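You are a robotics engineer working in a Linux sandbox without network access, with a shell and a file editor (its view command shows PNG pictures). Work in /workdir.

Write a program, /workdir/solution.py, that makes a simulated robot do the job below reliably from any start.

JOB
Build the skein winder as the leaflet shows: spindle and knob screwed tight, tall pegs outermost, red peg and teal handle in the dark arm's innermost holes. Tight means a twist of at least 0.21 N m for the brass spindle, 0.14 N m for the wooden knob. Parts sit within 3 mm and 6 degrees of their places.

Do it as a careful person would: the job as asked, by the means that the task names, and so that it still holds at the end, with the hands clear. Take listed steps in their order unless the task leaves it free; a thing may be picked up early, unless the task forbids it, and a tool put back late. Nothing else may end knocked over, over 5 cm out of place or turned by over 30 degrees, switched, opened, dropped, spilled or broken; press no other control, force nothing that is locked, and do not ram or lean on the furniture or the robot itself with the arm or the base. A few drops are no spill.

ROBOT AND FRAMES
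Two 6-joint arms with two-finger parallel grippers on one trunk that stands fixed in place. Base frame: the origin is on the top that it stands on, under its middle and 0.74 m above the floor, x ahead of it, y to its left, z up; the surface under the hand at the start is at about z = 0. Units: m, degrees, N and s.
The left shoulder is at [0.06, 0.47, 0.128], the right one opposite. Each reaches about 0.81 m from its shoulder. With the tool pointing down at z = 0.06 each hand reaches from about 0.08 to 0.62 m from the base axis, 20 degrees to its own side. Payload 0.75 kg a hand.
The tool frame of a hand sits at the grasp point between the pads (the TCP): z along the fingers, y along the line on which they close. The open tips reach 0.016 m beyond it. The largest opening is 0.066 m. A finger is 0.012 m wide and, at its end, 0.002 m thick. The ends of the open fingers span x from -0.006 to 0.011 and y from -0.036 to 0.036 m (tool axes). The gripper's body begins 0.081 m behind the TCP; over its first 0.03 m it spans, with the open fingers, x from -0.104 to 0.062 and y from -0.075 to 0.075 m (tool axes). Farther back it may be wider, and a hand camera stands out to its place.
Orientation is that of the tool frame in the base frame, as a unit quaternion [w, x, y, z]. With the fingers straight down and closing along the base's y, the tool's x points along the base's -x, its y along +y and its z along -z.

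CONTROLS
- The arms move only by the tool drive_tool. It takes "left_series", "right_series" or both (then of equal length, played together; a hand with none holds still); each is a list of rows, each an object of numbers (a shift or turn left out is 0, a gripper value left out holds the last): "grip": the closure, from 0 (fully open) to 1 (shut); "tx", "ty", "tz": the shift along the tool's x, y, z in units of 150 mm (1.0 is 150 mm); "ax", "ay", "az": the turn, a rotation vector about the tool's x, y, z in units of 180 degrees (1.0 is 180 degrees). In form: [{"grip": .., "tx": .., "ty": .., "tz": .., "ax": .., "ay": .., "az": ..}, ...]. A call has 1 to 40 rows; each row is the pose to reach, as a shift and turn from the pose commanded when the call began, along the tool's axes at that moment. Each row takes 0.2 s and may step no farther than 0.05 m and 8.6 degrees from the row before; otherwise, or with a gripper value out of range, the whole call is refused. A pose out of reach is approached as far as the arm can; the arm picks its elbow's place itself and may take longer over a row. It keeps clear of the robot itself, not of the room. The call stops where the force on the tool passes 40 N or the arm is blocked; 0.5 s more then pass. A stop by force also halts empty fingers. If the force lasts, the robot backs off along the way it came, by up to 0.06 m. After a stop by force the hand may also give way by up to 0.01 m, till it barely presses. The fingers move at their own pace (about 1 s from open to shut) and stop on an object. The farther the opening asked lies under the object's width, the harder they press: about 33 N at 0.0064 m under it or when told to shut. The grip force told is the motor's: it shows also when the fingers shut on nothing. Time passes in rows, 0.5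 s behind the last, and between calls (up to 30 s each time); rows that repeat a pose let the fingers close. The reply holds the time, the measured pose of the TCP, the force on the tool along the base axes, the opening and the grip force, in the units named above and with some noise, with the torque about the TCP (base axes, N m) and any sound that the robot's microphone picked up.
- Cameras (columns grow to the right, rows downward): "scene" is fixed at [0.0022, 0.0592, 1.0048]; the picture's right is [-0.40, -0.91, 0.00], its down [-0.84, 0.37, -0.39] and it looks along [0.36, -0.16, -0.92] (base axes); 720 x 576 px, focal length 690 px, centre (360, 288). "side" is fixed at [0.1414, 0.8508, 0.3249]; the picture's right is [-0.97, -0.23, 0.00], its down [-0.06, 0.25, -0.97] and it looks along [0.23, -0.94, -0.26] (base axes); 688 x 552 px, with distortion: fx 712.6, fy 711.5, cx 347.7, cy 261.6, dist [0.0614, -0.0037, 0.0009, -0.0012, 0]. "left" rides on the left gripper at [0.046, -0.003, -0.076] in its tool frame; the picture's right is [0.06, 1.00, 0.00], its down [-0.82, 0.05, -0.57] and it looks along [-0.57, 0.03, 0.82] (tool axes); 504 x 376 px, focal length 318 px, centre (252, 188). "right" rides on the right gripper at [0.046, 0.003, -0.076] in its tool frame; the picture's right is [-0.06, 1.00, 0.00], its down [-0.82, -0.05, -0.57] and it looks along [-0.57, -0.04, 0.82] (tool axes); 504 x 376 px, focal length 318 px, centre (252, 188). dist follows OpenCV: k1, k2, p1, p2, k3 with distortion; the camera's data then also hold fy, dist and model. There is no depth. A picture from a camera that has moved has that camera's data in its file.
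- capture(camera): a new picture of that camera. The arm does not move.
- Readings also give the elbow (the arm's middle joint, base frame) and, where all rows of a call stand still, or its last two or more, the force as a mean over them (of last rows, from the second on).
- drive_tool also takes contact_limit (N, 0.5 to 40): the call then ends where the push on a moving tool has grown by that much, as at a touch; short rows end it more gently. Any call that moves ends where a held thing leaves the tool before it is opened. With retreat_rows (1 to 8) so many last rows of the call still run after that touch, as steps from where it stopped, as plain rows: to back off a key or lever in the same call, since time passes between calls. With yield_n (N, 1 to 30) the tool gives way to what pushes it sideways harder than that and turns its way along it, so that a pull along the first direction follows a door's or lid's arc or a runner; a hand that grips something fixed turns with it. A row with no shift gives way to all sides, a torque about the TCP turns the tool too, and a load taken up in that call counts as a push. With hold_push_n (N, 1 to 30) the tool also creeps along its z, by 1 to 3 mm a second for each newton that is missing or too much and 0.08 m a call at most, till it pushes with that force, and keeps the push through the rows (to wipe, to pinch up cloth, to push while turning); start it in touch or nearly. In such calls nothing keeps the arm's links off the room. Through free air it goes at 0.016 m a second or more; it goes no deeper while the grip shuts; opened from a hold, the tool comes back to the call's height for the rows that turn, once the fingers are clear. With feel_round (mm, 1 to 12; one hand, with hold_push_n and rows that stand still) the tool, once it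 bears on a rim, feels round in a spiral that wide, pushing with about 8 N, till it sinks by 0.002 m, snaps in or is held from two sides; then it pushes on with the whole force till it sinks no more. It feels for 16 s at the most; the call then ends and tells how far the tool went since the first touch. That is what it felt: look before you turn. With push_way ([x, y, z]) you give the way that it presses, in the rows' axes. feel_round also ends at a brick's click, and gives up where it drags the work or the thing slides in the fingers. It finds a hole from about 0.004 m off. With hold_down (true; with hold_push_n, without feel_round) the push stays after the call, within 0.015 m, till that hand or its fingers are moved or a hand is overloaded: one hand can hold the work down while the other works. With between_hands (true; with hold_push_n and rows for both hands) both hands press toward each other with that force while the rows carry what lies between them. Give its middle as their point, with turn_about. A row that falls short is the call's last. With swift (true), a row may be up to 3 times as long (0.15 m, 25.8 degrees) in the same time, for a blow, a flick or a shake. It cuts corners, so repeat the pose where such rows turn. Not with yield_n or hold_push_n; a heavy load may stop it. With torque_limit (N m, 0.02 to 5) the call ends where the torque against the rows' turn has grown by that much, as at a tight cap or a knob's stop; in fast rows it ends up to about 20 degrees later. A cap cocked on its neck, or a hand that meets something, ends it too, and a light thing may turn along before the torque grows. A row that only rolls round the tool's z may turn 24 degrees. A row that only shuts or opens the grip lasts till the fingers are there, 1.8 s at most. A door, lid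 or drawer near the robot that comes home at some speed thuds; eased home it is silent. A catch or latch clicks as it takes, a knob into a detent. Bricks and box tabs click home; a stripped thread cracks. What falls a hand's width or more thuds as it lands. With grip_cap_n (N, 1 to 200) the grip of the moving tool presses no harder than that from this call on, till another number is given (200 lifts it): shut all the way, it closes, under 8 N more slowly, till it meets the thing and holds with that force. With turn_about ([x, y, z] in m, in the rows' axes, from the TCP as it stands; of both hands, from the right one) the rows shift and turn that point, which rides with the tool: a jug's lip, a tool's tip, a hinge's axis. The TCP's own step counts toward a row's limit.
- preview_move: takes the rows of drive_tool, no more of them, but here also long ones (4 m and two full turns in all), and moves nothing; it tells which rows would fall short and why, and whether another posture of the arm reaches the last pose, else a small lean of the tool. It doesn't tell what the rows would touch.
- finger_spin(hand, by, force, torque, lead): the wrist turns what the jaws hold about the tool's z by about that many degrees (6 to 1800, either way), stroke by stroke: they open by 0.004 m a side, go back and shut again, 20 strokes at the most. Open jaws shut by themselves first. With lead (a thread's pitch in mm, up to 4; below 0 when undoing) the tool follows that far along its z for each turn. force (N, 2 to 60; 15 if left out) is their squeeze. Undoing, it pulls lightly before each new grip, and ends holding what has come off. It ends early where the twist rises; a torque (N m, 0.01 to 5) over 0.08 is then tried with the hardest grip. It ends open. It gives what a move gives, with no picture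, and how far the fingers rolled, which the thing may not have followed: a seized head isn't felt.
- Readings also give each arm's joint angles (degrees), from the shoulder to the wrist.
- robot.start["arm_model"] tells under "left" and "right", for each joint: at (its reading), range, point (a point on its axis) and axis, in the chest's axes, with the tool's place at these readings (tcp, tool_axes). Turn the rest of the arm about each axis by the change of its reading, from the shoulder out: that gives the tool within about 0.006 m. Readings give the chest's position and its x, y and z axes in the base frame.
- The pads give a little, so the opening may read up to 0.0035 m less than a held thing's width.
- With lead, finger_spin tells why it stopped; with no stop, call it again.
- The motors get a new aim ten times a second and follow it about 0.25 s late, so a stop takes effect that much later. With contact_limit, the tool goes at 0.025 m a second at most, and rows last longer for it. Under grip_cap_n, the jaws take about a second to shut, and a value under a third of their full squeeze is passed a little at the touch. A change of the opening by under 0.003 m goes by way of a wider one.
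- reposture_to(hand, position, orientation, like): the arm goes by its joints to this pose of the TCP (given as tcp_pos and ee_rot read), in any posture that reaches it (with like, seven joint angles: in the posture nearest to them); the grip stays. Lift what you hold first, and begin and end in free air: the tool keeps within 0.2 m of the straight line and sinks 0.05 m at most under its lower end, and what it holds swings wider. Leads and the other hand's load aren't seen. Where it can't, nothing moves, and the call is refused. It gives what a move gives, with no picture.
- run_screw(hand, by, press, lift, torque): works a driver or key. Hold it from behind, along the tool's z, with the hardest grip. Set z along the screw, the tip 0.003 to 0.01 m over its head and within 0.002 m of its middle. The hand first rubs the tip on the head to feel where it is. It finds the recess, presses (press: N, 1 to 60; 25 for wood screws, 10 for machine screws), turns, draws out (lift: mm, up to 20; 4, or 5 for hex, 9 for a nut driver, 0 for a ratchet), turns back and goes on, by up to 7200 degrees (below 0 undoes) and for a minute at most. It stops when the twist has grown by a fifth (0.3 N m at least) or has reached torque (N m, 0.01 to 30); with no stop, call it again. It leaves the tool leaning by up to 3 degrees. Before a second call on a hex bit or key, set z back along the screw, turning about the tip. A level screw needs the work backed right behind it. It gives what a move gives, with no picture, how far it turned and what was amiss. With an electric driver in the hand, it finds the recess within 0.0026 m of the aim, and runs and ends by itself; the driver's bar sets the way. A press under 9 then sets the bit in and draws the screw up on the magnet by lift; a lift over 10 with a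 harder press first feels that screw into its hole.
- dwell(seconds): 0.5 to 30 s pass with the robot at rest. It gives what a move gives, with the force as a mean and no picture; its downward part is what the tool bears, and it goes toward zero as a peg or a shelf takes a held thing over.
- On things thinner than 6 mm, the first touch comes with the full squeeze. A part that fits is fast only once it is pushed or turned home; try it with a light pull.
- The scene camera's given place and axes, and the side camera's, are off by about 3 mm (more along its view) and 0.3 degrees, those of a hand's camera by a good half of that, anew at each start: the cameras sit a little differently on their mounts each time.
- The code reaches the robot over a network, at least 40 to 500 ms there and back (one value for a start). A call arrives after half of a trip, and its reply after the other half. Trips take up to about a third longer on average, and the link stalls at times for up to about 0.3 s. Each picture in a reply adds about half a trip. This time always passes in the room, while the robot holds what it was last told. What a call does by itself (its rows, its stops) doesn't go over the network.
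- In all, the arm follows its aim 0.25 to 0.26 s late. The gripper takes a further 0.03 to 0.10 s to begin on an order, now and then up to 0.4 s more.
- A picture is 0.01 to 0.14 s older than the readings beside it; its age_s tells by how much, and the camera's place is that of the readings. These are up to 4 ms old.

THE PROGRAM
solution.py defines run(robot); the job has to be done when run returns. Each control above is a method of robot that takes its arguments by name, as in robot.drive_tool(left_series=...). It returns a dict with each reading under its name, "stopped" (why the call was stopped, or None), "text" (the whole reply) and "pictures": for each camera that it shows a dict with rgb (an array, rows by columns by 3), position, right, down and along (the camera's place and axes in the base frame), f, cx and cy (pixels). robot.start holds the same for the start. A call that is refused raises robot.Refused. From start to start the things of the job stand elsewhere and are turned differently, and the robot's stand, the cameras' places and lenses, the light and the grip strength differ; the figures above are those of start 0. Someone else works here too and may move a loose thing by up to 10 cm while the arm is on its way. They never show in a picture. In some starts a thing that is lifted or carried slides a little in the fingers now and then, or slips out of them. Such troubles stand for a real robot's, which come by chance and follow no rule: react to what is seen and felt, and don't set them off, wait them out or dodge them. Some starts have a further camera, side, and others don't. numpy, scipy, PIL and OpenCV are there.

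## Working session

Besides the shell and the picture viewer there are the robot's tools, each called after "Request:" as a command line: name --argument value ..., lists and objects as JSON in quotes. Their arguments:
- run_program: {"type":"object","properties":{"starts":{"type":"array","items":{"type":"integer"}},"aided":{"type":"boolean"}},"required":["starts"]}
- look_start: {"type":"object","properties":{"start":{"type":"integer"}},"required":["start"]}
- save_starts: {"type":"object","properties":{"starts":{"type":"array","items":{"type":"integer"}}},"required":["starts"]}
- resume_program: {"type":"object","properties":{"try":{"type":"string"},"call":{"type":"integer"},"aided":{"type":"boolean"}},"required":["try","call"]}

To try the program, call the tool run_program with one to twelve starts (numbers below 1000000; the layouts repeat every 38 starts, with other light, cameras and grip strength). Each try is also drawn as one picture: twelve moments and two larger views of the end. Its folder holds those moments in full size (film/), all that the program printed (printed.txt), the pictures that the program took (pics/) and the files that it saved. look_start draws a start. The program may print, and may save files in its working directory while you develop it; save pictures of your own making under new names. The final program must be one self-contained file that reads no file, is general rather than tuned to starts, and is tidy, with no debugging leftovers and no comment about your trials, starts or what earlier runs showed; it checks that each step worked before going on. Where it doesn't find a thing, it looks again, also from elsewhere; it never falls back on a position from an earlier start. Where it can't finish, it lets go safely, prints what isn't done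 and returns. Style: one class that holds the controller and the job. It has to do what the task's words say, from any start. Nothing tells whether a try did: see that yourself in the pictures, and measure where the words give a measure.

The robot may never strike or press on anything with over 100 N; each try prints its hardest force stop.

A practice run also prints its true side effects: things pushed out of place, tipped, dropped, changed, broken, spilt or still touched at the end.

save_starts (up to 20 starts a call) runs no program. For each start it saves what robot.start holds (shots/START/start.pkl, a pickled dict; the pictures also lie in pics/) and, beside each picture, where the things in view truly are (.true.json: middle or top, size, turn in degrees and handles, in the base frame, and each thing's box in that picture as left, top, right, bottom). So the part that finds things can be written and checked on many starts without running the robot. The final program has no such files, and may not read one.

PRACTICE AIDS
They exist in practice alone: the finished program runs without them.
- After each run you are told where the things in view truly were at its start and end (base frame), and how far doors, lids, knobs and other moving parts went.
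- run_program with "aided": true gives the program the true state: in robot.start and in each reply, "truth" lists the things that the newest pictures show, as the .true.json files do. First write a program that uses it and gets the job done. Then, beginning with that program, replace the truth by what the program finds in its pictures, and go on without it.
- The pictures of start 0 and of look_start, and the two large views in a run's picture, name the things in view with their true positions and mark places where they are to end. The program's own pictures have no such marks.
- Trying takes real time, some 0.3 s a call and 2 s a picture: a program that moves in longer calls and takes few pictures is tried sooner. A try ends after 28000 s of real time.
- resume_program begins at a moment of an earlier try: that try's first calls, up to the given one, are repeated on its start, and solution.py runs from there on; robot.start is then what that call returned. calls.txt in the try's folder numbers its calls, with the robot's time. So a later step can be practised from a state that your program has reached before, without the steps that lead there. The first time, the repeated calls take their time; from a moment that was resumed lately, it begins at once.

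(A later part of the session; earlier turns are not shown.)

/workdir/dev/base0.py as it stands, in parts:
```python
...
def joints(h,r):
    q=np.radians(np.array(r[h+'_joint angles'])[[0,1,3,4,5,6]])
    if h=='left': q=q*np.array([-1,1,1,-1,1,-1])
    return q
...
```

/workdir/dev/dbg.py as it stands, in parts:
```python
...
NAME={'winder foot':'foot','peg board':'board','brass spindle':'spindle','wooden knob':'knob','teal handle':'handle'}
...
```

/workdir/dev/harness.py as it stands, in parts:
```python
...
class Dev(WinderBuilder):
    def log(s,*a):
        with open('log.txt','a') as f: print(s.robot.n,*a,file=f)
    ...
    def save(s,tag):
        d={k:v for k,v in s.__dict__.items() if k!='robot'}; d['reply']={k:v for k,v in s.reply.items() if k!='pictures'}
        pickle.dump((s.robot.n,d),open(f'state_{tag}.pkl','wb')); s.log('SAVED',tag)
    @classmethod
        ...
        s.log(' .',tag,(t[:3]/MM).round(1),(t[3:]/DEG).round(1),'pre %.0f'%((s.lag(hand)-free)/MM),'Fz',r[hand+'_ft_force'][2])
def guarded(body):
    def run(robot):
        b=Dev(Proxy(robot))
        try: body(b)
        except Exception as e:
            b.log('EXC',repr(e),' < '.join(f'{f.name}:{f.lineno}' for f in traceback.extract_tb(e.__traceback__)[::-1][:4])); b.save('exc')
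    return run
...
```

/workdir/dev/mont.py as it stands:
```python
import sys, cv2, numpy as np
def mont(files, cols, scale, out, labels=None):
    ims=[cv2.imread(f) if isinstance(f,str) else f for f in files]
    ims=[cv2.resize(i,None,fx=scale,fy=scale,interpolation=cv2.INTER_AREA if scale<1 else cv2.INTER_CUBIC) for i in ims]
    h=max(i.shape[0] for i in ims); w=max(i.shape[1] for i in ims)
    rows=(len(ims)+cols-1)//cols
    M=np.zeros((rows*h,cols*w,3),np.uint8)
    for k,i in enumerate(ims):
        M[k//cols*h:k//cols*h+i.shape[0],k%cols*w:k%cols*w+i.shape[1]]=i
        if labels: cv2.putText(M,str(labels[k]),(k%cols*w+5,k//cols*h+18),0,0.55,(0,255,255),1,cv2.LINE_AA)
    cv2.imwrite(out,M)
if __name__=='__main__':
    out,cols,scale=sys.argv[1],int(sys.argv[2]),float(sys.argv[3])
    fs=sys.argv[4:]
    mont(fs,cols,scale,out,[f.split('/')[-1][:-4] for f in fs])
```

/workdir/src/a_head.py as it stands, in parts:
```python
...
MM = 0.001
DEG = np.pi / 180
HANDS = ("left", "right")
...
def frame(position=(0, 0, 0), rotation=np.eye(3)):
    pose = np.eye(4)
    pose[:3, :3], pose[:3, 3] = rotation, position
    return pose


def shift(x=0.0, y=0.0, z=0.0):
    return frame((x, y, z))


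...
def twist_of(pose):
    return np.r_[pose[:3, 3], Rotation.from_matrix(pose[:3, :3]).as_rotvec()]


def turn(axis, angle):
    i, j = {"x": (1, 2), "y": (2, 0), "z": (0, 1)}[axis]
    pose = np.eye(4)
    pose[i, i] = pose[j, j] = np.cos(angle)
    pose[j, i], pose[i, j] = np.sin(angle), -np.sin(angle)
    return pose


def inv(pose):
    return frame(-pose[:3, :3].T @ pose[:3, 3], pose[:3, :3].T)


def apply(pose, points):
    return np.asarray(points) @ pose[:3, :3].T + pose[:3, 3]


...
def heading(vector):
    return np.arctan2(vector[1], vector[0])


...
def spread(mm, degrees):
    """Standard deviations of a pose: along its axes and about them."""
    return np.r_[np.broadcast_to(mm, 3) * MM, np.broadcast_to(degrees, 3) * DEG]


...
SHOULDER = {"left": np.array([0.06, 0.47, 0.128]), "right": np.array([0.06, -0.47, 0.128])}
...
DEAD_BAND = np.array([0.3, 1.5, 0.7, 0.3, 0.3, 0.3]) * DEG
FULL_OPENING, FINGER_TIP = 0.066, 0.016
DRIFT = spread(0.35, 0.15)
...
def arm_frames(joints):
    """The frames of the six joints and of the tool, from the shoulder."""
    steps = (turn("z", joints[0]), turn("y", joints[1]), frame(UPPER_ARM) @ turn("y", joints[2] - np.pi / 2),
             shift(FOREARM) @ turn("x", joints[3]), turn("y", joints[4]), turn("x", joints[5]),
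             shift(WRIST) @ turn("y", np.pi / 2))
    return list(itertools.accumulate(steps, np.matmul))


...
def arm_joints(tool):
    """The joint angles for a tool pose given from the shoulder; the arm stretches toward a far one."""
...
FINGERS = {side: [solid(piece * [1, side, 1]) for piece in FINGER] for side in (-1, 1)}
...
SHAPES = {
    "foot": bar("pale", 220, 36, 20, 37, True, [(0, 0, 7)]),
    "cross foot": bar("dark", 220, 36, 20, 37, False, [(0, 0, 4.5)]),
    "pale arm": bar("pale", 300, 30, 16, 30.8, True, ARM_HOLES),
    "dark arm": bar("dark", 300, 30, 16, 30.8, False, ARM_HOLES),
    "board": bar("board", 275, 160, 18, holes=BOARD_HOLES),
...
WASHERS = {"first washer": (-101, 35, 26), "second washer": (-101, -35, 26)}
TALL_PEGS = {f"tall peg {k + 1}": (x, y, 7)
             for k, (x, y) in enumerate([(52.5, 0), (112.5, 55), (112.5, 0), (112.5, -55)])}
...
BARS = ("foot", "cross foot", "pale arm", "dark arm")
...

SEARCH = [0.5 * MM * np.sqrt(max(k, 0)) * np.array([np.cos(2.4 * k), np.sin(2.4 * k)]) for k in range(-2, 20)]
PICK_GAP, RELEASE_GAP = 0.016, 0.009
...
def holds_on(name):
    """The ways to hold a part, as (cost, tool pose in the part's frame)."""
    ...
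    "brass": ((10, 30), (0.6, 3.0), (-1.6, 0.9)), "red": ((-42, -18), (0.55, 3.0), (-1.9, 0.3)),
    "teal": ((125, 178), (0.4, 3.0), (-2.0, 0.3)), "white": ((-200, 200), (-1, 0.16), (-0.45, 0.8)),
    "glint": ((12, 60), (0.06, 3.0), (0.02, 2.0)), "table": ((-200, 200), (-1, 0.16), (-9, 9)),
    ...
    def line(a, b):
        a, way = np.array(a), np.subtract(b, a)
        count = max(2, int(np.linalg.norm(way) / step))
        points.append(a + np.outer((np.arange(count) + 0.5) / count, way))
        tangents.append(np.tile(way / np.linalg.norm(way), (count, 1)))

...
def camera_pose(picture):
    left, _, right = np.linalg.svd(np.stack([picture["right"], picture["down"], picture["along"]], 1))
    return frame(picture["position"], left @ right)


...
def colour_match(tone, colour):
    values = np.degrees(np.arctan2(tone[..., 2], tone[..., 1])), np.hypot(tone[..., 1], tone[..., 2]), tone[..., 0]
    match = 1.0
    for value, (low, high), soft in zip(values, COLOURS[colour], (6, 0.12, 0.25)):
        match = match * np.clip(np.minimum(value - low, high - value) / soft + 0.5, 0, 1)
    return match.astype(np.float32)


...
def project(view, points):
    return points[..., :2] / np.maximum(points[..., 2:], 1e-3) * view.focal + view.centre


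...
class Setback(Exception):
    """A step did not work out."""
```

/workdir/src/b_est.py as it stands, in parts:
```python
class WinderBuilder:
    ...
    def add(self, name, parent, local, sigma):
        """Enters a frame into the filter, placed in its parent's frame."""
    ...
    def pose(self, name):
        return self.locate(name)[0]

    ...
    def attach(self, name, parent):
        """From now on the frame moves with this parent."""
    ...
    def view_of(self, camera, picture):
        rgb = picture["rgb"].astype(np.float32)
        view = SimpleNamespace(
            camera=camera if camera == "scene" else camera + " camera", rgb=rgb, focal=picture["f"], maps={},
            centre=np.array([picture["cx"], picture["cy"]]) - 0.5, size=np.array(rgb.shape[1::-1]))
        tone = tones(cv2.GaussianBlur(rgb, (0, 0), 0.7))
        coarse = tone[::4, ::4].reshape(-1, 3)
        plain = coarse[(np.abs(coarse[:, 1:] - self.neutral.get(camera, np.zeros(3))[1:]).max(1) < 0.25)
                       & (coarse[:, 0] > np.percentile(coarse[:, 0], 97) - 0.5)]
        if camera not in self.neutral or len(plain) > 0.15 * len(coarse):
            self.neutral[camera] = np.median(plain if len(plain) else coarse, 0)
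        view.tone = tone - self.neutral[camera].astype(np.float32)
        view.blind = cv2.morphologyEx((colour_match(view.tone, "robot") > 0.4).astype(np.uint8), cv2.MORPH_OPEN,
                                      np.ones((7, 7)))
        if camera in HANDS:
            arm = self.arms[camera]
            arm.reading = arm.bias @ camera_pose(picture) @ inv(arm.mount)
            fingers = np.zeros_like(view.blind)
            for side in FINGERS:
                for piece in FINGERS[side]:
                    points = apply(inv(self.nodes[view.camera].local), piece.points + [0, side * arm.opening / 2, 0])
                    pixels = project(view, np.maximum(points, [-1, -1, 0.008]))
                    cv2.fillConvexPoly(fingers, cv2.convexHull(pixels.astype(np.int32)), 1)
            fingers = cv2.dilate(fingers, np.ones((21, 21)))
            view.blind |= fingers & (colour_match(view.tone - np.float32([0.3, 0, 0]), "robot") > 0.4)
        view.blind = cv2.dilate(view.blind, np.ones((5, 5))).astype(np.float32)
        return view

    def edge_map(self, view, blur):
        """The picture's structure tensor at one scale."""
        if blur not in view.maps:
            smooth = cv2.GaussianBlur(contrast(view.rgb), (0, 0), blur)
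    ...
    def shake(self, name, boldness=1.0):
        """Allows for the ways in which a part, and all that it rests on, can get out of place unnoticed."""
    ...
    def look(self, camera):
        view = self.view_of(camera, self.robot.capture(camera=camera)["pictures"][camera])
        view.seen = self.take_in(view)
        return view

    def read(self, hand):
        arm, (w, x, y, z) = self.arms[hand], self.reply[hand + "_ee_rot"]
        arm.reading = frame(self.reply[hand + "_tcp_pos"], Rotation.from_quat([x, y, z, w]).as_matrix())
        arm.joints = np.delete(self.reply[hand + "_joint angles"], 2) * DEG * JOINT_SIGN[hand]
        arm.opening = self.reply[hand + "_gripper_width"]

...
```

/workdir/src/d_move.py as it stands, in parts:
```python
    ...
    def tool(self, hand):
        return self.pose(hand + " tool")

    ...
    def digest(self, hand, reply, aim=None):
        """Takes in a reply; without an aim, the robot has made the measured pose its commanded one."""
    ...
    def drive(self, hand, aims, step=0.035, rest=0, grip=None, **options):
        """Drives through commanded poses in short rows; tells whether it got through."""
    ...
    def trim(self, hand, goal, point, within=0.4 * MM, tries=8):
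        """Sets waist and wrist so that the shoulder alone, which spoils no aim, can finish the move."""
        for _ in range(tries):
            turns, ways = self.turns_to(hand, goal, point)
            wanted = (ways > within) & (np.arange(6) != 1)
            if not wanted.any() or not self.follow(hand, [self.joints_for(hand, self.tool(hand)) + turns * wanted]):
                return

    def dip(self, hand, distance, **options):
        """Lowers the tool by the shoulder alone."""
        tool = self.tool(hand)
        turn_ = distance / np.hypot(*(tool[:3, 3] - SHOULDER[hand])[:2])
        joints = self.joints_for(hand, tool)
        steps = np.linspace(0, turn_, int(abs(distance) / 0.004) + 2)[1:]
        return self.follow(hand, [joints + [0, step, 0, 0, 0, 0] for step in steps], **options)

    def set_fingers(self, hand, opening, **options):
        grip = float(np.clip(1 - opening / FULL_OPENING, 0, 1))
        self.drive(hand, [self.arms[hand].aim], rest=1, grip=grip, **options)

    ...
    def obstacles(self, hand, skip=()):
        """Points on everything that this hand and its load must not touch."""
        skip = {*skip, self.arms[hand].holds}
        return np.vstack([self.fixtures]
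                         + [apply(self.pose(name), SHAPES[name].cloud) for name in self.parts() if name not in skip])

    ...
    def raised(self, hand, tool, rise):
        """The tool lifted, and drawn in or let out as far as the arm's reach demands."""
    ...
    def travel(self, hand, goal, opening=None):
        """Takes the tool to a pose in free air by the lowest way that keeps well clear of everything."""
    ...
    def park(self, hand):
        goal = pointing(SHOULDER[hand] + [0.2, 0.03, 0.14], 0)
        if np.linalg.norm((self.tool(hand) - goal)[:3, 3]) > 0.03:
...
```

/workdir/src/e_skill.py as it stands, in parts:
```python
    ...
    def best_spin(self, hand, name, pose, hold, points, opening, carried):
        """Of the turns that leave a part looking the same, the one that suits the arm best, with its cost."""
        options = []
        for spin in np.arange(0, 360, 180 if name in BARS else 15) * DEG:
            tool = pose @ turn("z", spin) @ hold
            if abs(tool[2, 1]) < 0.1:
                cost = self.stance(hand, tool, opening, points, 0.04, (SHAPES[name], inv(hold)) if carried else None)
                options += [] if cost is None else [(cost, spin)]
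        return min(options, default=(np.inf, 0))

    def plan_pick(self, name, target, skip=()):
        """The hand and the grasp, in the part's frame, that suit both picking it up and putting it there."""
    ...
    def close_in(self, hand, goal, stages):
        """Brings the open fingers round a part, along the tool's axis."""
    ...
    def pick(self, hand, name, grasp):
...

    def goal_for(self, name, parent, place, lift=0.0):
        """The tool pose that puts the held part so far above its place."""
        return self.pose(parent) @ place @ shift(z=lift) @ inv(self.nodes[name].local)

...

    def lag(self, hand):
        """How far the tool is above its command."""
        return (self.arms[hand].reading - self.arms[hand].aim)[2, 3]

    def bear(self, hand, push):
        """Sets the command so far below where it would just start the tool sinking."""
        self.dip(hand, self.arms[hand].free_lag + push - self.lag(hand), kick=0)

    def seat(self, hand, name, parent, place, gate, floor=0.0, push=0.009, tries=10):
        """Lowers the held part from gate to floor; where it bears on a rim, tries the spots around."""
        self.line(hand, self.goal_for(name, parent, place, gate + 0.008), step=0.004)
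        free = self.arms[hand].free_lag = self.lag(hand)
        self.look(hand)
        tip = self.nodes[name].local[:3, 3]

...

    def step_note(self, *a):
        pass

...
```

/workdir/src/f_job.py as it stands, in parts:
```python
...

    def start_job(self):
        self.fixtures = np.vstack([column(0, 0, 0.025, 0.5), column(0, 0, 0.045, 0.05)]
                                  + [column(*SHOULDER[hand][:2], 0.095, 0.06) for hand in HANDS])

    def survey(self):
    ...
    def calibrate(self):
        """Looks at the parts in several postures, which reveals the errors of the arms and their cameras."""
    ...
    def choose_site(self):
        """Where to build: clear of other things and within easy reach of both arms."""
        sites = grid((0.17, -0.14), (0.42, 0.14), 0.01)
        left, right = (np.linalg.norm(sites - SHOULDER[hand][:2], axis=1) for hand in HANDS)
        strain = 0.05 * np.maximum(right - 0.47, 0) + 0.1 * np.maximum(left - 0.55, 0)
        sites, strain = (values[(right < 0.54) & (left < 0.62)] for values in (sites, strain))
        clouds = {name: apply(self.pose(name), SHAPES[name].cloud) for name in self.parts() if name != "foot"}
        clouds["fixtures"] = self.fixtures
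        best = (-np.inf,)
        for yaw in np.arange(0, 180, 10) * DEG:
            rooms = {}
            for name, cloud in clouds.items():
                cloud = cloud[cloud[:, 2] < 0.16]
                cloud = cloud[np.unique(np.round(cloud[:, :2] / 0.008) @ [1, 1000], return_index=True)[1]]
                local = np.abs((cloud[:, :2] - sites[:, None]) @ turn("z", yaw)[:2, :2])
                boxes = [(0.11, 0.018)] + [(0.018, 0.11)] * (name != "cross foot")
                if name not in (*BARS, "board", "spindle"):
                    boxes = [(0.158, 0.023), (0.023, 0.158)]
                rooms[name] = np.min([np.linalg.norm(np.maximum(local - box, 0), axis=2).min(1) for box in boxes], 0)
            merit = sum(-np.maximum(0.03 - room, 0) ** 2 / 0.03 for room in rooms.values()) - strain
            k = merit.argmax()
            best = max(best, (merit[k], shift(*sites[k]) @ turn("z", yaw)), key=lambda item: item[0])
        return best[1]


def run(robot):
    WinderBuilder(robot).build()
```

Request:
run_program --starts '[4]' --aided true

```text
start 4: the program ran to its end; ended at 837 s after 662 calls; force stops 0; side effects: winder washer is still touched; picture: runs/023_start4/film.png
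truly, at the start (base frame, m): winder foot middle [0.356, 0.017, 0.01], turned 179.0 degrees; cross foot middle [0.373, 0.125, 0.01], turned -21.0 degrees; nylon washer middle [0.227, -0.241, 0.028], turned -95.0 degrees; nylon washer middle [0.221, -0.311, 0.028], turned -95.0 degrees; pale arm middle [0.331, 0.236, 0.008], turned -4.0 degrees; dark arm middle [0.433, 0.331, 0.008], turned 2.0 degrees; tall peg middle [0.441, -0.238, 0.057], turned -95.0 degrees; tall peg middle [0.436, -0.293, 0.057], turned -95.0 degrees; tall peg middle [0.432, -0.348, 0.057], turned -95.0 degrees; tall peg middle [0.377, -0.288, 0.057], turned -95.0 degrees; red peg middle [0.459, -0.055, 0.024], turned 87.0 degrees; teal handle middle [0.22, -0.125, 0.034], turned 71.0 degrees; brass spindle middle [0.229, 0.117, 0.034], turned -81.0 degrees; wooden knob middle [0.441, -0.142, 0.01], turned 117.0 degrees; peg board middle [0.324, -0.284, 0.013], turned -95.0 degrees; skein winder leaflet middle [0.639, -0.033, 0.133], turned -93.0 degrees
truly, at the end (base frame, m): winder foot middle [0.201, -0.041, 0.01], turned 37.0 degrees; cross foot middle [0.202, -0.04, 0.01], turned 127.0 degrees; nylon washer middle [0.2, -0.04, 0.085], turned -88.0 degrees; nylon washer middle [0.229, -0.311, 0.028], turned -95.0 degrees; pale arm middle [0.331, 0.236, 0.008], turned -4.0 degrees; dark arm middle [0.433, 0.331, 0.008], turned 2.0 degrees; tall peg middle [0.448, -0.237, 0.057], turned -94.0 degrees; tall peg middle [0.444, -0.292, 0.057], turned -95.0 degrees; tall peg middle [0.44, -0.347, 0.057], turned -94.0 degrees; tall peg middle [0.384, -0.288, 0.057], turned -94.0 degrees; red peg middle [0.459, -0.055, 0.024], turned 87.0 degrees; teal handle middle [0.22, -0.125, 0.034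], turned 71.0 degrees; brass spindle middle [0.201, -0.041, 0.038], turned -120.0 degrees; wooden knob middle [0.441, -0.142, 0.01], turned 117.0 degrees; roof frame middle [0.298, 0.477, 0.025], turned -90.0 degrees; yellow bird middle [0.388, 0.503, 0.04], turned -90.0 degrees
```

```bash
cd /workdir; W=130 dev/lg 023 75 | grep -v 'LOOK'
```

```text
85 . trimmed [ 0.1 -0.4 25.3] [-0.3 -0.1 0.1] pre 0 Fz -3.7
86 . sunk [ 0.8 -1. 21.2] [-0.5 -0.6 0.1] pre 12 Fz 1.2
88 . trimmed [-0.2 -0. 21.5] [-0.4 -0.3 0.1] pre 2 Fz -1.5
89 . sunk [-1.2 0.7 20.1] [-0.2 -0.1 0. ] pre 16 Fz 6.1
91 . trimmed [-0.2 0.1 20.2] [-0.5 -0.3 0. ] pre 2 Fz -2.1
92 . sunk [ 1. -0.9 14.9] [-0.9 -0.8 0. ] pre 13 Fz 0.6
97 . trimmed [-0.4 0.5 15.5] [-0.5 -0.3 0.1] pre 2 Fz -3.9
98 . sunk [-0.4 0.7 10.5] [-0.6 -0.5 0.1] pre 13 Fz 3.1
102 . trimmed [ 0. -1.2 10.3] [-0.7 -0.6 0.1] pre 2 Fz -2.7
103 . sunk [-0. -1.4 5. ] [-0.9 -0.8 0.2] pre 13 Fz 2.1
107 . trimmed [0.4 0.3 4.9] [-0.8 -0.5 0.1] pre 2 Fz -1.7
108 . sunk [0.3 1.6 1.5] [-0.6 -0.2 -0. ] pre 14 Fz 3.3
108 SEAT True 33 cross foot off [0.3 1.6 1.5] [-0.6 -0.2 -0. ]
111 DONE cross foot off [ 0.1 0.1 -0.1] [-0. 0.3 0. ]
111 TRUE [([0.208, -0.027, 0.01], 140.0, 0)]
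111 PART spindle left [-0. 0. 0.04] [ 0. -0. -1.]
121 F [0.8, -2.0, -6.1] T [-0.21, -0.03, -0.01] w 0.0269 32.9 lag [ 1.5 -3. 8. ] 
133 . trimmed [ 0.9 -2. 19.2] [-0.1 -0.2 -0.1] pre -4 Fz 0.2
139 . sunk [ 0.2 -0.3 4.9] [0.9 0.4 0.1] pre 10 Fz 13.2
139 SEAT True 16 spindle off [ 0.2 -0.3 4.9] [0.9 0.4 0.1]
142 rolled q5 149.7 lag 0.5 Tz 0.09 Fz 6.5 z 47.1 
152 miss 3 [-0.1 0.2 -0.3] [ 0. -0. -1.] part 8.5
156 rolled q5 149.4 lag 0.7 Tz 0.03 Fz 4.8 z 46.9 
164 miss 2 [ 0.5 -0.1 -0.3] [ 0. -0. -1.] part 7.7
168 rolled q5 149.6 lag 0.6 Tz 0.05 Fz 3.7 z 44.8 
178 miss 3 [ 0.3 -0.4 1.4] [ 0. 0. -1.] part 7.7
182 rolled q5 149.5 lag 0.4 Tz 0.04 Fz 5.7 z 48.2 
190 miss 2 [-0.1 0.7 -2.6] [ 0. 0. -1.] part 6.0
195 rolled q5 149.8 lag 0.1 Tz 0.04 Fz 8.0 z 41.9 
205 miss 4 [ 0.1 0.4 -1. ] [-0. 0. -1.] part 4.6
208 rolled q5 -59.3 lag 0.0 Tz -0.08 Fz 0.4 z 43.5 stopped in row 12 (left hand): the torque grew by the amount asked; the command
210 TRUE [(' foot', [0.211, -0.034, 0.01], 48.0, 0), ('indle', [0.211, -0.034, 0.038], -95.0, 0)]
213 t q5 -59.4 lag 2.0 Tz 0.13 Fz 14.2 z 43.4 
214 t q5 -57.6 lag 2.3 Tz 0.18 Fz 13.7 z 43.3 
215 t q5 -55.7 lag 2.5 Tz 0.24 Fz 14.4 z 43.2 
216 t q5 -54.0 lag 2.7 Tz 0.29 Fz 13.6 z 43.1 
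217 t q5 -52.1 lag 2.8 Tz 0.26 Fz 14.6 z 43.0 
218 t q5 -50.3 lag 3.0 Tz 0.25 Fz 13.5 z 42.4 
219 t q5 -48.4 lag 3.1 Tz 0.29 Fz 12.7 z 42.4 
220 t q5 -46.7 lag 3.5 Tz 0.31 Fz 13.7 z 42.2 
221 t q5 -44.7 lag 3.4 Tz 0.35 Fz 12.3 z 42.1 
222 t q5 -42.9 lag 3.6 Tz 0.37 Fz 12.5 z 42.0 
223 t q5 -41.2 lag 4.0 Tz 0.40 Fz 12.0 z 42.0 
224 t q5 -39.4 lag 4.2 Tz 0.42 Fz 13.8 z 41.9 
225 t q5 -37.5 lag 4.3 Tz 0.45 Fz 12.0 z 41.8 
226 t q5 -35.1 lag 3.9 Tz 0.38 Fz 12.4 z 41.5 
228 TRUE [(' foot', [0.211, -0.034, 0.01], 48.0, 0), ('indle', [0.211, -0.034, 0.038], -110.0, 0)]
233 PART first washer right [-0. -0. 0.01] [ 0. 0. -1.]
245 F [0.9, -0.3, -5.3] T [0.14, -0.11, -0.06] w 0.025 33.3 lag [0.4 3.8 5.9] 
251 . trimmed [ 0.7 0.4 37.1] [ 0.2 -0.5 0.2] pre -3 Fz 1.2
260 . sunk [0.7 0.7 3.9] [-0.6 0.2 -0.3] pre 10 Fz 19.5
264 . trimmed [-0.1 0.1 3.7] [-0.7 0.1 0.4] pre 2 Fz 3.4
265 . sunk [-0. 0.1 3.6] [-0.8 -0. 0.3] pre 17 Fz 26.1
266 . trimmed [-0. 0.1 3.5] [-0.4 -0. 0.2] pre 2 Fz 11.1
267 . sunk [0.1 0.3 3.6] [-0.2 -0.4 0. ] pre 18 Fz 28.3
268 . trimmed [0.1 0.3 3.5] [-0. -0.5 0.1] pre 2 Fz 11.9
269 . sunk [0.3 0.5 3.5] [ 0.1 -0.6 -0.2] pre 18 Fz 29.5
275 . trimmed [-0.3 -0.8 3.9] [ 0.3 -0.5 0.2] pre 2 Fz 6.6
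276 . sunk [-0.4 -1.1 3.8] [ 0.2 -0.4 0.2] pre 18 Fz 23.5
285 . trimmed [1.1 0.4 3.8] [ 1.2 -1.2 0. ] pre 2 Fz 11.2
286 . sunk [1.2 0.7 3.9] [ 1.5 -1.5 0.2] pre 18 Fz 26.1
295 . trimmed [-0.3 -0.7 3.8] [ 0.9 -1.3 0.3] pre 2 Fz 5.5
296 . sunk [-0.3 -0.6 3.8] [ 0.9 -1.3 0.3] pre 17 Fz 24.9
305 . trimmed [0.5 0.6 4. ] [ 1.7 -1.7 0.1] pre 2 Fz 11.2
306 . sunk [0.7 0.7 3.9] [ 1.9 -1.8 -0. ] pre 18 Fz 31.7
315 . trimmed [0.4 0.8 4. ] [ 2.1 -2.2 0.7] pre 2 Fz 6.3
316 . sunk [0.4 0.8 4. ] [ 2.1 -2.2 0.7] pre 18 Fz 24.0
325 . trimmed [-1.5 -0.9 3.9] [ 1.9 -1.8 0.4] pre 2 Fz 9.7
326 . sunk [-1.3 -0.8 3.9] [ 2.1 -1.8 0.6] pre 18 Fz 28.2
334 . trimmed [1.4 0.9 4.4] [ 3.3 -2.6 0.1] pre 2 Fz 5.6
335 . sunk [1.4 0.7 4.2] [ 3.3 -2.3 0.1] pre 18 Fz 26.2
344 . trimmed [-0.2 -0.7 3.9] [ 2.8 -2.6 -0.1] pre 2 Fz 11.5
345 . sunk [-0.4 -0. 4.2] [ 3. -2.9 -0.1] pre 18 Fz 25.2
346 SEAT False 99 first washer off [-0.5 0. 4.2] [ 3.2 -2.9 -0.1]
352 . trimmed [ 0.3 0.8 42.8] [-0.2 0.1 -0.3] pre 0 Fz -0.4
363 . sunk [-2. -2.7 3.6] [-3. 2. -0.3] pre 9 Fz 8.2
366 . trimmed [0.4 0. 3.7] [-2.2 1.4 -0.4] pre 2 Fz 7.3
367 . sunk [0.7 0.4 3.5] [-2.2 1.3 -0.7] pre 18 Fz 25.6
371 . trimmed [ 0.1 -0.2 3.9] [-2.1 1.2 -0.3] pre 2 Fz 2.0
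372 . sunk [ 0.2 -0.2 3.8] [-2.1 1.2 -0.3] pre 17 Fz 20.6
381 . trimmed [ 0.1 -0.1 3.8] [-1.7 0.8 -0.3] pre 2 Fz 4.4
382 . sunk [0.2 0. 3.7] [-1.8 0.7 -0.3] pre 17 Fz 22.5
391 . trimmed [-0.7 -0.6 4. ] [-1.7 0.6 -0.2] pre 2 Fz 3.0
392 . sunk [-0.6 -0.6 3.9] [-1.6 0.6 -0.3] pre 18 Fz 21.4
401 . trimmed [0.5 1.2 4. ] [-0.6 -0. -0.1] pre 2 Fz 1.1
402 . sunk [0.6 1.3 3.9] [-0.4 0.1 -0.4] pre 18 Fz 25.1
411 . trimmed [-0.8 0.7 4. ] [-0.4 0.2 -0.3] pre 2 Fz 5.2
412 . sunk [-0.4 1. 4. ] [-0.2 -0. -0.5] pre 18 Fz 23.2
421 . trimmed [ 2.2 -0.2 3.8] [ 0.3 -0.2 0. ] pre 2 Fz 5.3
422 . sunk [ 2.4 -0. 3.6] [ 0.3 -0.2 0. ] pre 17 Fz 23.5
430 . trimmed [-0.6 1.1 3.7] [ 0.1 -0.7 -0.2] pre 2 Fz 4.7
431 . sunk [-0.4 1.5 3.7] [ 0.4 -0.9 -0.2] pre 18 Fz 23.9
440 . trimmed [-2.1 -0.2 3.8] [ 0.7 -0.2 -0.2] pre 2 Fz 7.2
441 . sunk [-1.8 0.3 3.8] [ 1. -0.4 -0. ] pre 17 Fz 21.6
450 . trimmed [ 4.5 -2.2 4.3] [ 1.4 -1.1 -0.3] pre 2 Fz 2.8
451 . sunk [ 4.7 -2. 4.2] [ 1.6 -1.4 -0.2] pre 18 Fz 19.3
460 . trimmed [-4.7 1.6 3.8] [ 1.3 -0.9 0.1] pre 2 Fz 4.4
461 . sunk [-4.3 1. 3.7] [ 1.3 -0.9 -0.2] pre 17 Fz 20.8
462 SEAT False 114 first washer off [-4.2 1.2 3.7] [ 1.5 -0.9 -0.1]
468 . trimmed [ 0.3 1. 40.8] [ 0.2 -0.8 -0. ] pre -0 Fz -1.1
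469 . sunk [-0.1 0.2 36.2] [-0.4 -0.5 0.1] pre 10 Fz 1.0
478 . trimmed [-0.4 0.2 36.6] [-0.4 -0.6 0.1] pre 2 Fz -1.5
480 . sunk [ 0.8 0.6 28.5] [-0.8 -0.3 0. ] pre 10 Fz 3.1
481 . trimmed [ 0.3 -0.3 28.3] [-1.1 -0.2 0.1] pre 2 Fz -0.3
482 . sunk [ 1.2 0.4 22.2] [-0.8 -0.2 0.1] pre 11 Fz 4.3
489 . trimmed [-0. 0.5 22.1] [-0.8 -0.2 0.3] pre 2 Fz -0.4
490 . sunk [-0.2 0.8 20.9] [-0.8 -0.3 0.2] pre 16 Fz 11.7
493 . trimmed [-0.1 -0.5 18.3] [-1. -0.2 0.2] pre -1 Fz -0.8
494 . sunk [ 0.5 0.2 15.3] [-0.8 -0.4 -0.1] pre 12 Fz 3.9
501 . trimmed [ 0.9 0.8 14.5] [-0.4 -0.4 0.1] pre 1 Fz -2.1
502 . sunk [0.8 0.5 8.5] [-0.6 -0.4 -0.1] pre 11 Fz 2.4
508 . trimmed [-0.8 -0. 8.6] [-0.9 -0.3 0.3] pre 2 Fz 0.2
509 . sunk [-0.3 1.1 4.2] [-0.8 -0.5 0.5] pre 13 Fz 7.1
518 . trimmed [ 2.9 -0.7 4.5] [-0.3 -0.5 -0.3] pre 2 Fz -0.2
519 . sunk [3.4 0.1 3.8] [-0. -0.6 -0.4] pre 17 Fz 16.5
528 . trimmed [-1. 2.4 4. ] [ 0.1 -0.9 0.5] pre 2 Fz -0.7
529 . sunk [-0.9 2.3 3.8] [ 0.1 -0.9 0.6] pre 17 Fz 12.5
538 . trimmed [-1. -1.7 4. ] [-0.2 -0.4 0.1] pre 2 Fz -1.0
539 . sunk [ 1.6 -0.4 3.9] [ 0.3 -0.7 0.1] pre 17 Fz 16.8
548 . trimmed [ 1.9 -0. 4.1] [ 0.8 -1.1 -0.1] pre 2 Fz -0.5
549 . sunk [2.1 0. 3.8] [ 0.8 -1.4 0. ] pre 17 Fz 17.9
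558 . trimmed [-1.2 1.6 4. ] [ 1.2 -1.2 0.3] pre 2 Fz -0.5
559 . sunk [-1.1 1.7 3.7] [ 1.5 -1.3 0.3] pre 17 Fz 17.3
560 SEAT False 96 first washer off [-0.6 2.1 3.8] [ 1.7 -1.6 0.3]
569 . trimmed [ 0.3 0.9 40.5] [ 0.4 -0.1 -0. ] pre -0 Fz 0.4
577 . sunk [-0. 0.4 3.6] [-0.9 0.5 0. ] pre 11 Fz 16.2
581 . trimmed [-0.1 0.5 3.8] [-0.6 0.4 0. ] pre 2 Fz 3.5
582 . sunk [0. 0.5 3.7] [-0.6 0.4 -0.1] pre 17 Fz 22.6
586 . trimmed [-0. 0.4 3.7] [-0.2 0. -0.1] pre 2 Fz 1.5
587 . sunk [0.1 0.3 3.7] [-0.2 0. -0.3] pre 17 Fz 23.3
588 . trimmed [0. 0.5 3.7] [ 0.2 -0. -0.1] pre 2 Fz 7.9
589 . sunk [0.1 0.5 3.8] [ 0.4 -0.1 -0.2] pre 17 Fz 20.5
594 . trimmed [-0.3 -0.8 3.8] [ 0.5 -0. -0.1] pre 2 Fz 0.3
595 . sunk [-0.2 -0.9 3.7] [ 0.6 -0. -0.2] pre 17 Fz 22.8
599 . trimmed [0.8 0.7 3.9] [ 1.5 -0.6 -0.6] pre 2 Fz 9.6
600 . sunk [0.9 0.9 3.9] [ 1.6 -0.7 -0.7] pre 18 Fz 26.2
609 . trimmed [-0.8 -0.8 4. ] [ 1.1 -0.6 0. ] pre 2 Fz 6.9
610 . sunk [-0.7 -0.7 4. ] [ 1.3 -0.7 -0.1] pre 18 Fz 23.6
619 . trimmed [0.5 0.7 4. ] [ 2.4 -0.7 -0.5] pre 2 Fz 6.5
620 . sunk [0.6 0.8 3.9] [ 2.5 -0.7 -0.5] pre 17 Fz 27.4
629 . trimmed [ 1.4 -0. 4.2] [ 2.6 -1.1 -0.5] pre 2 Fz 7.3
630 . sunk [1.5 0.2 4.1] [ 2.5 -1.5 -0.5] pre 18 Fz 26.6
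639 . trimmed [-1.7 -0.4 4. ] [ 2.7 -1.2 -0.2] pre 2 Fz 7.7
640 . sunk [-1.5 -0.2 4. ] [ 2.8 -1.1 -0.5] pre 17 Fz 25.5
649 . trimmed [0.6 0.7 4.1] [ 3.8 -1. 0.1] pre 2 Fz 3.3
650 . sunk [0.8 0.7 4. ] [ 3.8 -1. -0.1] pre 17 Fz 21.0
659 . trimmed [ 0.5 -1.9 4. ] [ 3.2 -1.5 -0.3] pre 2 Fz 6.9
660 . sunk [ 0.8 -0.4 4. ] [ 3.6 -2. -0.1] pre 18 Fz 28.2
661 SEAT False 99 first washer off [ 0.8 -0. 4.1] [ 3.9 -2.2 -0.1]
662 EXC Setback('first washer') put_in:14 < run:60 < run:55
662 SAVED exc
```

```bash
cd /workdir; sed -n '/^23[3-9]\|^24[0-9]/p' runs/023_start4/log.txt | cut -c1-170; cd runs/023_start4; ls o_023* o_024* o_025*; python3 ../../dev/mont.py ../../dev/v.png 3 0.6 o_023[5-9]* o_024[0-9]* 
```

```text
233 LOOK left [0.5 0.  0.6] fot:0.81/2 spe:0.80/8 crt:0.87/3 bod?:0.95/2 knb:0.99/1
233 PART first washer right [-0.   -0.    0.01] [ 0.  0. -1.]
237 LOOK right [ 0.3  0.5 -0.9] fir:0.86/1 bod:0.99/5 crt:0.82/8 fot:0.92/10 reg:0.83/3 knb:0.88/2 ta2?:0.72/2
245 LOOK right [-0.4 -0.1  0. ] fir:0.85/26 bod:0.94/312 crt?:0.89/1
245  F [0.9, -0.3, -5.3] T [0.14, -0.11, -0.06] w 0.025 33.3 lag [0.4 3.8 5.9] 
247 LOOK right [-0.2  0.1 -1. ] pam:0.90/1 spe:0.93/5 crt:0.69/24 fot:0.87/2 fir?:0.29/0
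249 LOOK right [-0.1  0.  -0.5] pam:0.80/2 spe:1.03/13 crt:0.72/7 fot:0.92/1 fir?:0.28/1
o_0233_left.jpg
o_0237_right.jpg
o_0245_right.jpg
o_0247_right.jpg
o_0249_right.jpgls: cannot access 'o_025*': No such file or directory
```

View /workdir/dev/v.png

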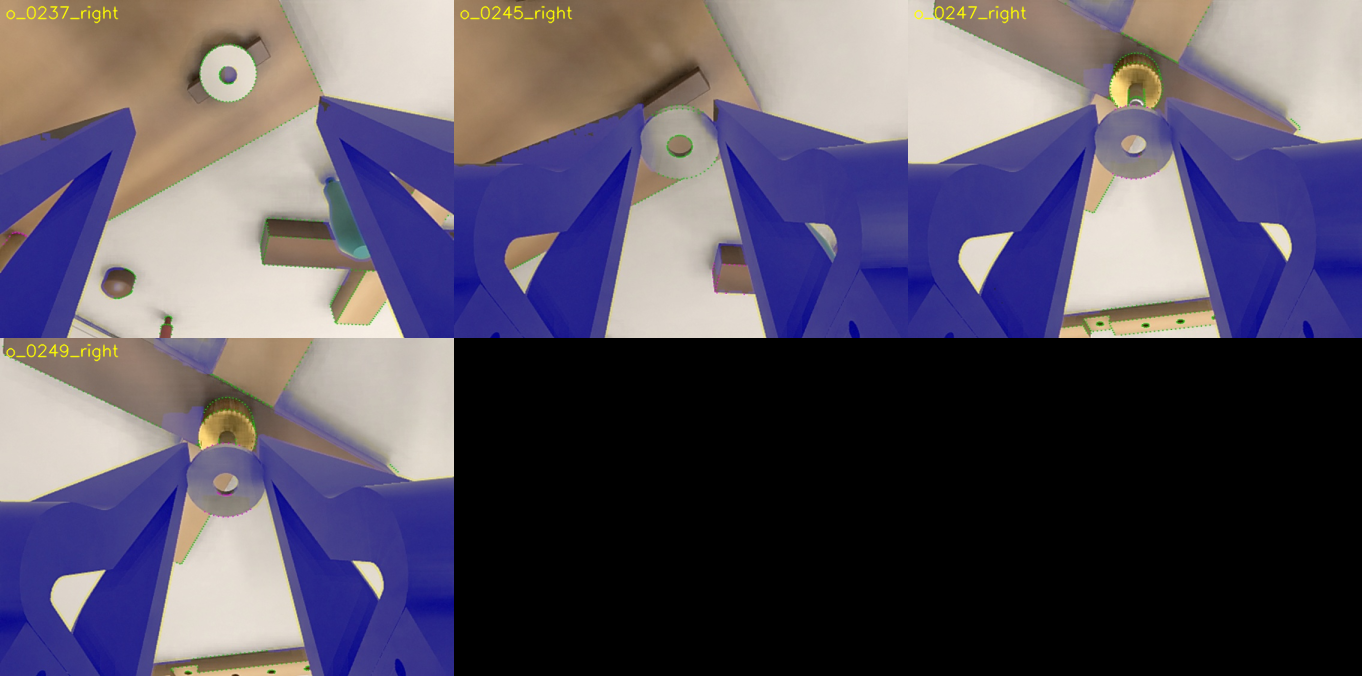

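```bash
cd /workdir; python3 - <<'E'
p='src/b_est.py'; s=open(p).read()
a=s.index('        view.blind = cv2.morphologyEx'); b=s.index('        return view')
s=s[:a]+'''        if camera in HANDS:
            arm = self.arms[camera]
            arm.reading = arm.bias @ camera_pose(picture) @ inv(arm.mount)
            fingers = np.zeros(rgb.shape[:2], np.uint8)
            for side in FINGERS:
                for piece in FINGERS[side]:
                    points = apply(inv(self.nodes[view.camera].local), piece.points + [0, side * arm.opening / 2, 0])
                    pixels = project(view, np.maximum(points, [-1, -1, 0.008]))
                    cv2.fillConvexPoly(fingers, cv2.convexHull(pixels.astype(np.int32)), 1)
            near = cv2.dilate(fingers, np.ones((25, 25)))
            blind = (fingers & (colour_match(view.tone - np.float32([0.5, 0, 0]), "robot") > 0.4)
                     | near & (colour_match(view.tone + np.float32([0.35, 0, 0]), "robot") > 0.4))
        else:
            blind = cv2.morphologyEx((colour_match(view.tone, "robot") > 0.4).astype(np.uint8), cv2.MORPH_OPEN,
                                     np.ones((7, 7)))
        view.blind = cv2.dilate(blind, np.ones((5, 5))).astype(np.float32)
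'''+s[b:]
open(p,'w').write(s)
p='src/a_head.py'; s=open(p).read()
s=s.replace('(-1, 0.16), (-0.45, 0.8))','(-1, 0.18), (-1.3, 0.8))')
s=s.replace('''SEARCH = [''','''

def fitting(part, on, place, gate, floor=0):
    """The part can first catch so many mm (gate) above its place, and is lowered to floor mm above it."""
    return SimpleNamespace(part=part, on=on, place=place, gate=gate * MM, floor=floor * MM)


ACROSS = turn("z", np.pi / 2)
STEPS = [
    fitting("foot", None, None, 0), fitting("cross foot", "foot", ACROSS, 20),
    fitting("spindle", "cross foot", shift(z=0.004), 16, 6), fitting("first washer", "spindle", shift(z=0.038), 31, 5),
    fitting("pale arm", "spindle", shift(z=0.041) @ ACROSS, 28), fitting("dark arm", "pale arm", ACROSS, 20),
    fitting("second washer", "spindle", shift(z=0.057), 12, 4), fitting("knob", "spindle", shift(z=0.0605), 8.5, 6),
    *(fitting(peg, arm, shift(x, 0, 0.005), 11)
      for peg, (arm, x) in zip(TALL_PEGS, itertools.product(("pale arm", "dark arm"), (0.135, -0.135)))),
    fitting("red peg", "dark arm", shift(0.055, 0, 0.005), 11),
    fitting("handle", "dark arm", shift(-0.055, 0, 0.005), 11),
]
TIGHT = {"spindle": 0.21, "knob": 0.14}
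SEARCH = [''',1)
open(p,'w').write(s)
p='src/d_move.py'; s=open(p).read()
a=s.index('    def dip('); b=s.index('    def set_fingers(')
s=s[:a]+'''    def lag(self, hand):
        """How far the shoulder holds the tool above its command, which is a measure of the push."""
        arm = self.arms[hand]
        aim, now = (arm_joints(inv(frame(SHOULDER[hand])) @ pose)[1] for pose in (arm.aim, arm.reading))
        return (aim - now) * np.hypot(*(arm.reading[:3, 3] - SHOULDER[hand])[:2])

    def dip(self, hand, distance):
        """Lowers the command by the shoulder alone."""
        arm = self.arms[hand]
        aim = arm_joints(inv(frame(SHOULDER[hand])) @ arm.aim)
        aim[1] += distance / np.hypot(*(arm.reading[:3, 3] - SHOULDER[hand])[:2])
        return self.drive(hand, [frame(SHOULDER[hand]) @ arm_frames(aim)[-1]], step=0.004)

'''+s[b:]
open(p,'w').write(s)

p='src/e_skill.py'; s=open(p).read()
s=s.replace('''        for spin in np.arange(0, 360, 180 if name in BARS else 15) * DEG:
''','''        railed = name in WASHERS and self.nodes[name].parent == "board" and not carried
        for spin in np.arange(0, 360, 180 if name in BARS or railed else 15) * DEG:
''')
a=s.index('    def goal_for(')
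s=s[:a]+'''    def goal_for(self, step, lift=0.0, aside=(0, 0)):
        """The tool pose that puts the held part so far above its place."""
        return self.pose(step.on) @ step.place @ step.spin @ shift(*aside, lift) @ inv(self.nodes[step.part].local)

    def height_of(self, step):
        return (inv(self.pose(step.on) @ step.place) @ self.pose(step.part))[2, 3]

    def carry(self, hand, step):
        """Brings the held part over its place, turned as suits the arm."""
        name = step.part
        cost, spin = self.best_spin(hand, name, self.pose(step.on) @ step.place, inv(self.nodes[name].local),
                                    self.obstacles(hand, self.bed_of(step)), 2 * SHAPES[name].side + RELEASE_GAP, True)
        if np.isinf(cost):
            raise Setback(f"there is no room for the {name}")
        step.spin = turn("z", spin)
        self.travel(hand, self.goal_for(step, step.gate + 0.03))

    def bed_of(self, step):
        """The parts that the hand may come close to in this step."""
        return [name for name in self.built if name not in TALL_PEGS and name != "red peg"]

    def bear(self, hand, push):
        """Sets the command so far below where it would just keep the tool sinking."""
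        self.dip(hand, self.arms[hand].free_lag + push - self.lag(hand))

    def sink(self, hand, step, push):
        """Lowers the held part until it bears on something."""
        for _ in range(25):
            slack = self.arms[hand].free_lag + push - self.lag(hand)
            if slack < MM or self.height_of(step) < step.floor and step.part in WASHERS:
                return
            if self.height_of(step) > step.gate - 0.002 or slack < 0.005:
                self.dip(hand, min(slack, 0.005))
            else:
                self.line(hand, shift(z=-0.006) @ self.tool(hand), step=0.003, kick=0)

    def seat(self, hand, step):
        """Lowers the held part into its place; where it bears on a rim, tries the spots around."""
        self.line(hand, self.goal_for(step, step.gate + 0.008), step=0.004)
        self.arms[hand].free_lag = max(self.lag(hand), 0)
        self.look(hand)
        for spot in SEARCH[:7 if step.part in BARS else 10]:
            self.trim(hand, self.goal_for(step, min(self.height_of(step), step.gate), spot),
                      self.nodes[step.part].local[:3, 3], tries=6)
            self.step_note("trimmed", hand, step)
            self.sink(hand, step, 0.008 if step.part in BARS else 0.01)
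            self.step_note("sunk", hand, step)
            if self.height_of(step) < step.floor + 0.003:
                return True
            self.bear(hand, 0.002)
        return False

    def step_note(self, *a):
        pass

    def let_go(self, hand, name, parent):
        self.attach(name, parent)
        self.arms[hand].holds = None
        self.set_fingers(hand, 2 * SHAPES[name].side + RELEASE_GAP)

    def withdraw(self, hand, distance=0.045):
        self.line(hand, self.raised(hand, self.tool(hand), distance), step=0.01, rest=1)

    # ------------------------------------------------------------ screwing

    def roll(self, hand, angle, step, **options):
        """Turns the last joint alone; tells whether it got through."""
        count = int(abs(angle) / (150 * DEG)) + 1
        rows = [{"az": share / np.pi} for share in np.linspace(0, angle / count, int(abs(angle) / count / step) + 2)[1:]]
        for _ in range(count):
            self.digest(hand, self.robot.drive_tool(**{hand + "_series": rows}, **options),
                        self.arms[hand].aim @ turn("z", angle / count))
            if self.halted:
                return False
        return True

    def regrip(self, hand, step):
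        """Lets go of a part that stands in its thread, winds the wrist back and grips the part again."""
        name, arm = step.part, self.arms[hand]
        self.bear(hand, -0.006)
        self.let_go(hand, name, step.on)
        self.add(name, step.on, step.place @ shift(z=self.height_of(step)), spread((0.3, 0.3, 1), 0.3))
        self.line(hand, shift(z=0.012) @ self.tool(hand))
        self.roll(hand, -ROLL_SPAN - arm.joints[5], 22 * DEG)
        self.shake(step.on)
        self.look(hand)
        place = self.pose(name)
        grasp = turn("z", heading(-self.tool(hand)[:3, 0]) - heading(place[:3, 0])) @ holds_on(name)[0][1]
        self.close_in(hand, frame(place[:3, 3]) @ turn("z", heading(place[:3, 0])) @ grasp, (0,))
        self.set_fingers(hand, 0)
        arm.holds = name
        self.attach(name, hand + " tool")
        self.step_note("regripped", hand, step)

    def screw_home(self, hand, step):
        """Runs the held part down its thread, stroke by stroke, and tightens it."""
        arm = self.arms[hand]
        for _ in range(16):
            self.bear(hand, 0.004)
            if not self.roll(hand, ROLL_SPAN - arm.joints[5], 8 * DEG, torque_limit=0.1):
                self.regrip(hand, step)
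                if self.tighten(hand, TIGHT[step.part] + 0.11):
                    return
            self.regrip(hand, step)
        raise Setback(f"the {step.part} does not get tight")

    def tighten(self, hand, twist):
        """Turns on in small steps, bearing down so that the foot cannot turn along, until the twist is reached."""
        felt = []
        for count in range(25):
            if count % 5 == 0:
                self.bear(hand, 0.016 + 0.001 * count)
            self.roll(hand, 4 * DEG, 2 * DEG)
            felt.append(self.reply[hand + "_ft_torque"][2])
            if min(felt[-2:]) > twist:
                break
        self.step_note("tight %s" % felt, hand, None)
        self.roll(hand, -twist_of(inv(self.arms[hand].reading) @ self.arms[hand].aim)[5], 2 * DEG)
        return min(felt[-2:]) > twist

'''
open(p,'w').write(s)
p='src/a_head.py'; s=open(p).read()
s=s.replace('FULL_OPENING, FINGER_TIP =','ROLL_SPAN = 150 * DEG\nFULL_OPENING, FINGER_TIP =')
open(p,'w').write(s)

p='src/f_job.py'; s=open(p).read()
s=s.replace('''    def start_job(self):
''','''    def start_job(self):
        self.built = []
''')
s=s.replace('''        return best[1]


def run''','''        return best[1]

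    def install(self, step):
        name = step.part
        hand, grasp = self.plan_pick(name, self.pose(step.on) @ step.place, self.bed_of(step))
        self.step_note(f"PART {name} {hand} {grasp[:3, 2].round(2)}", hand, None)
        self.pick(hand, name, grasp)
        self.look(hand)
        for _ in range(4):
            self.carry(hand, step)
            self.look(hand)
            if self.seat(hand, step):
                break
            self.line(hand, shift(z=step.gate + 0.025 - self.height_of(step)) @ self.tool(hand), step=0.008, rest=1)
            self.shake(step.on)
            self.shake(name)
        else:
            raise Setback(f"the {name} does not go in")
        if name in TIGHT:
            self.screw_home(hand, step)
        self.pushed(hand, step)
        self.bear(hand, -0.006)
        self.let_go(hand, name, step.on)
        if step.on:
            self.add(name, step.on, step.place, spread(0.3, 0.3))
        else:
            self.add(name, None, step.place, spread((1, 1, 0.05), (0.02, 0.02, 1)))
        self.shake(name)
        self.built.append(name)
        self.withdraw(hand)
        self.look(hand)

    def pushed(self, hand, step):
        pass

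    def build(self):
        self.survey()
        self.calibrate()
        STEPS[0].place = self.choose_site()
        for step in STEPS:
            self.install(step)
        for hand in HANDS:
            self.park(hand)


def run''')
open(p,'w').write(s)
p='dev/harness.py'; s=open(p).read()
a=s.index("    def step_note"); b=s.index("def guarded")
s=s[:a]+'''    def step_note(s,tag,hand,step):
        r=s.reply; txt=''
        if step is not None:
            t=twist_of(inv(s.pose(step.on)@step.place@step.spin)@s.pose(step.part)); txt='%.1f %.1f z%.1f r%.1f %.1f %.1f'%(*t[:3]/MM,*t[3:]/DEG)
            if tag=='regripped': txt='z%.1f'%(t[2]/MM)
            txt+=' lag%.0f/%.0f F%.0f'%(s.lag(hand)/MM,s.arms[hand].free_lag/MM,r[hand+'_ft_force'][2])
        s.log('.',tag,txt)
    def truth(s,*names):
        T={}
        for c in ('scene',):
            for i,t in enumerate(s.robot.capture(camera=c)['truth']): T[t['name'],i]=t
        s.log('TRUE',[(k[-5:],t['centre'],t['yaw'],t['tilt']) for (k,i),t in T.items() if NAME.get(k,k) in names])
    def install(s,step):
        super().install(step); s.log('DONE',step.part,'t=%.0f'%s.reply['t']); s.save(step.part.replace(' ','_'))
'''+s[b:]
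s=s.replace("; s.log('SAVED',tag)","")
open(p,'w').write(s)
E
cat > solution.py <<'E'
import sys; sys.path.insert(0,'/workdir/dev')
from harness import *
def pushed(b,hand,step):
    if step.gate==.011:
        for p in (.016,.024): b.bear(hand,p); b.step_note('push',hand,step)
Dev.pushed=pushed
@guarded
def run(b):
    b.build()
E
cd dev; python3 mk.py; cat > sm <<'E'
#!/bin/bash
# sm RUNGLOB [from] [to]: log without looks
for d in /workdir/runs/$1*/; do echo "== $d"; grep -v -E ' settle|LOOK' $d/log.txt | awk -v f=${2:-0} -v t=${3:-99999} '$1>=f && $1<=t' | sed -E 's/ +/ /g; s/ \. / /; s/trimmed/T/; s/sunk/S/; s/regripped/R/; s/; the commanded.*//; s/stopped in row//' | cut -c1-${W:-150} | awk '/PART|EXC/{printf "\n"} {printf "%s | ", $0} END{print ""}'; done
E
chmod +x sm
```

```text
(no output)
```

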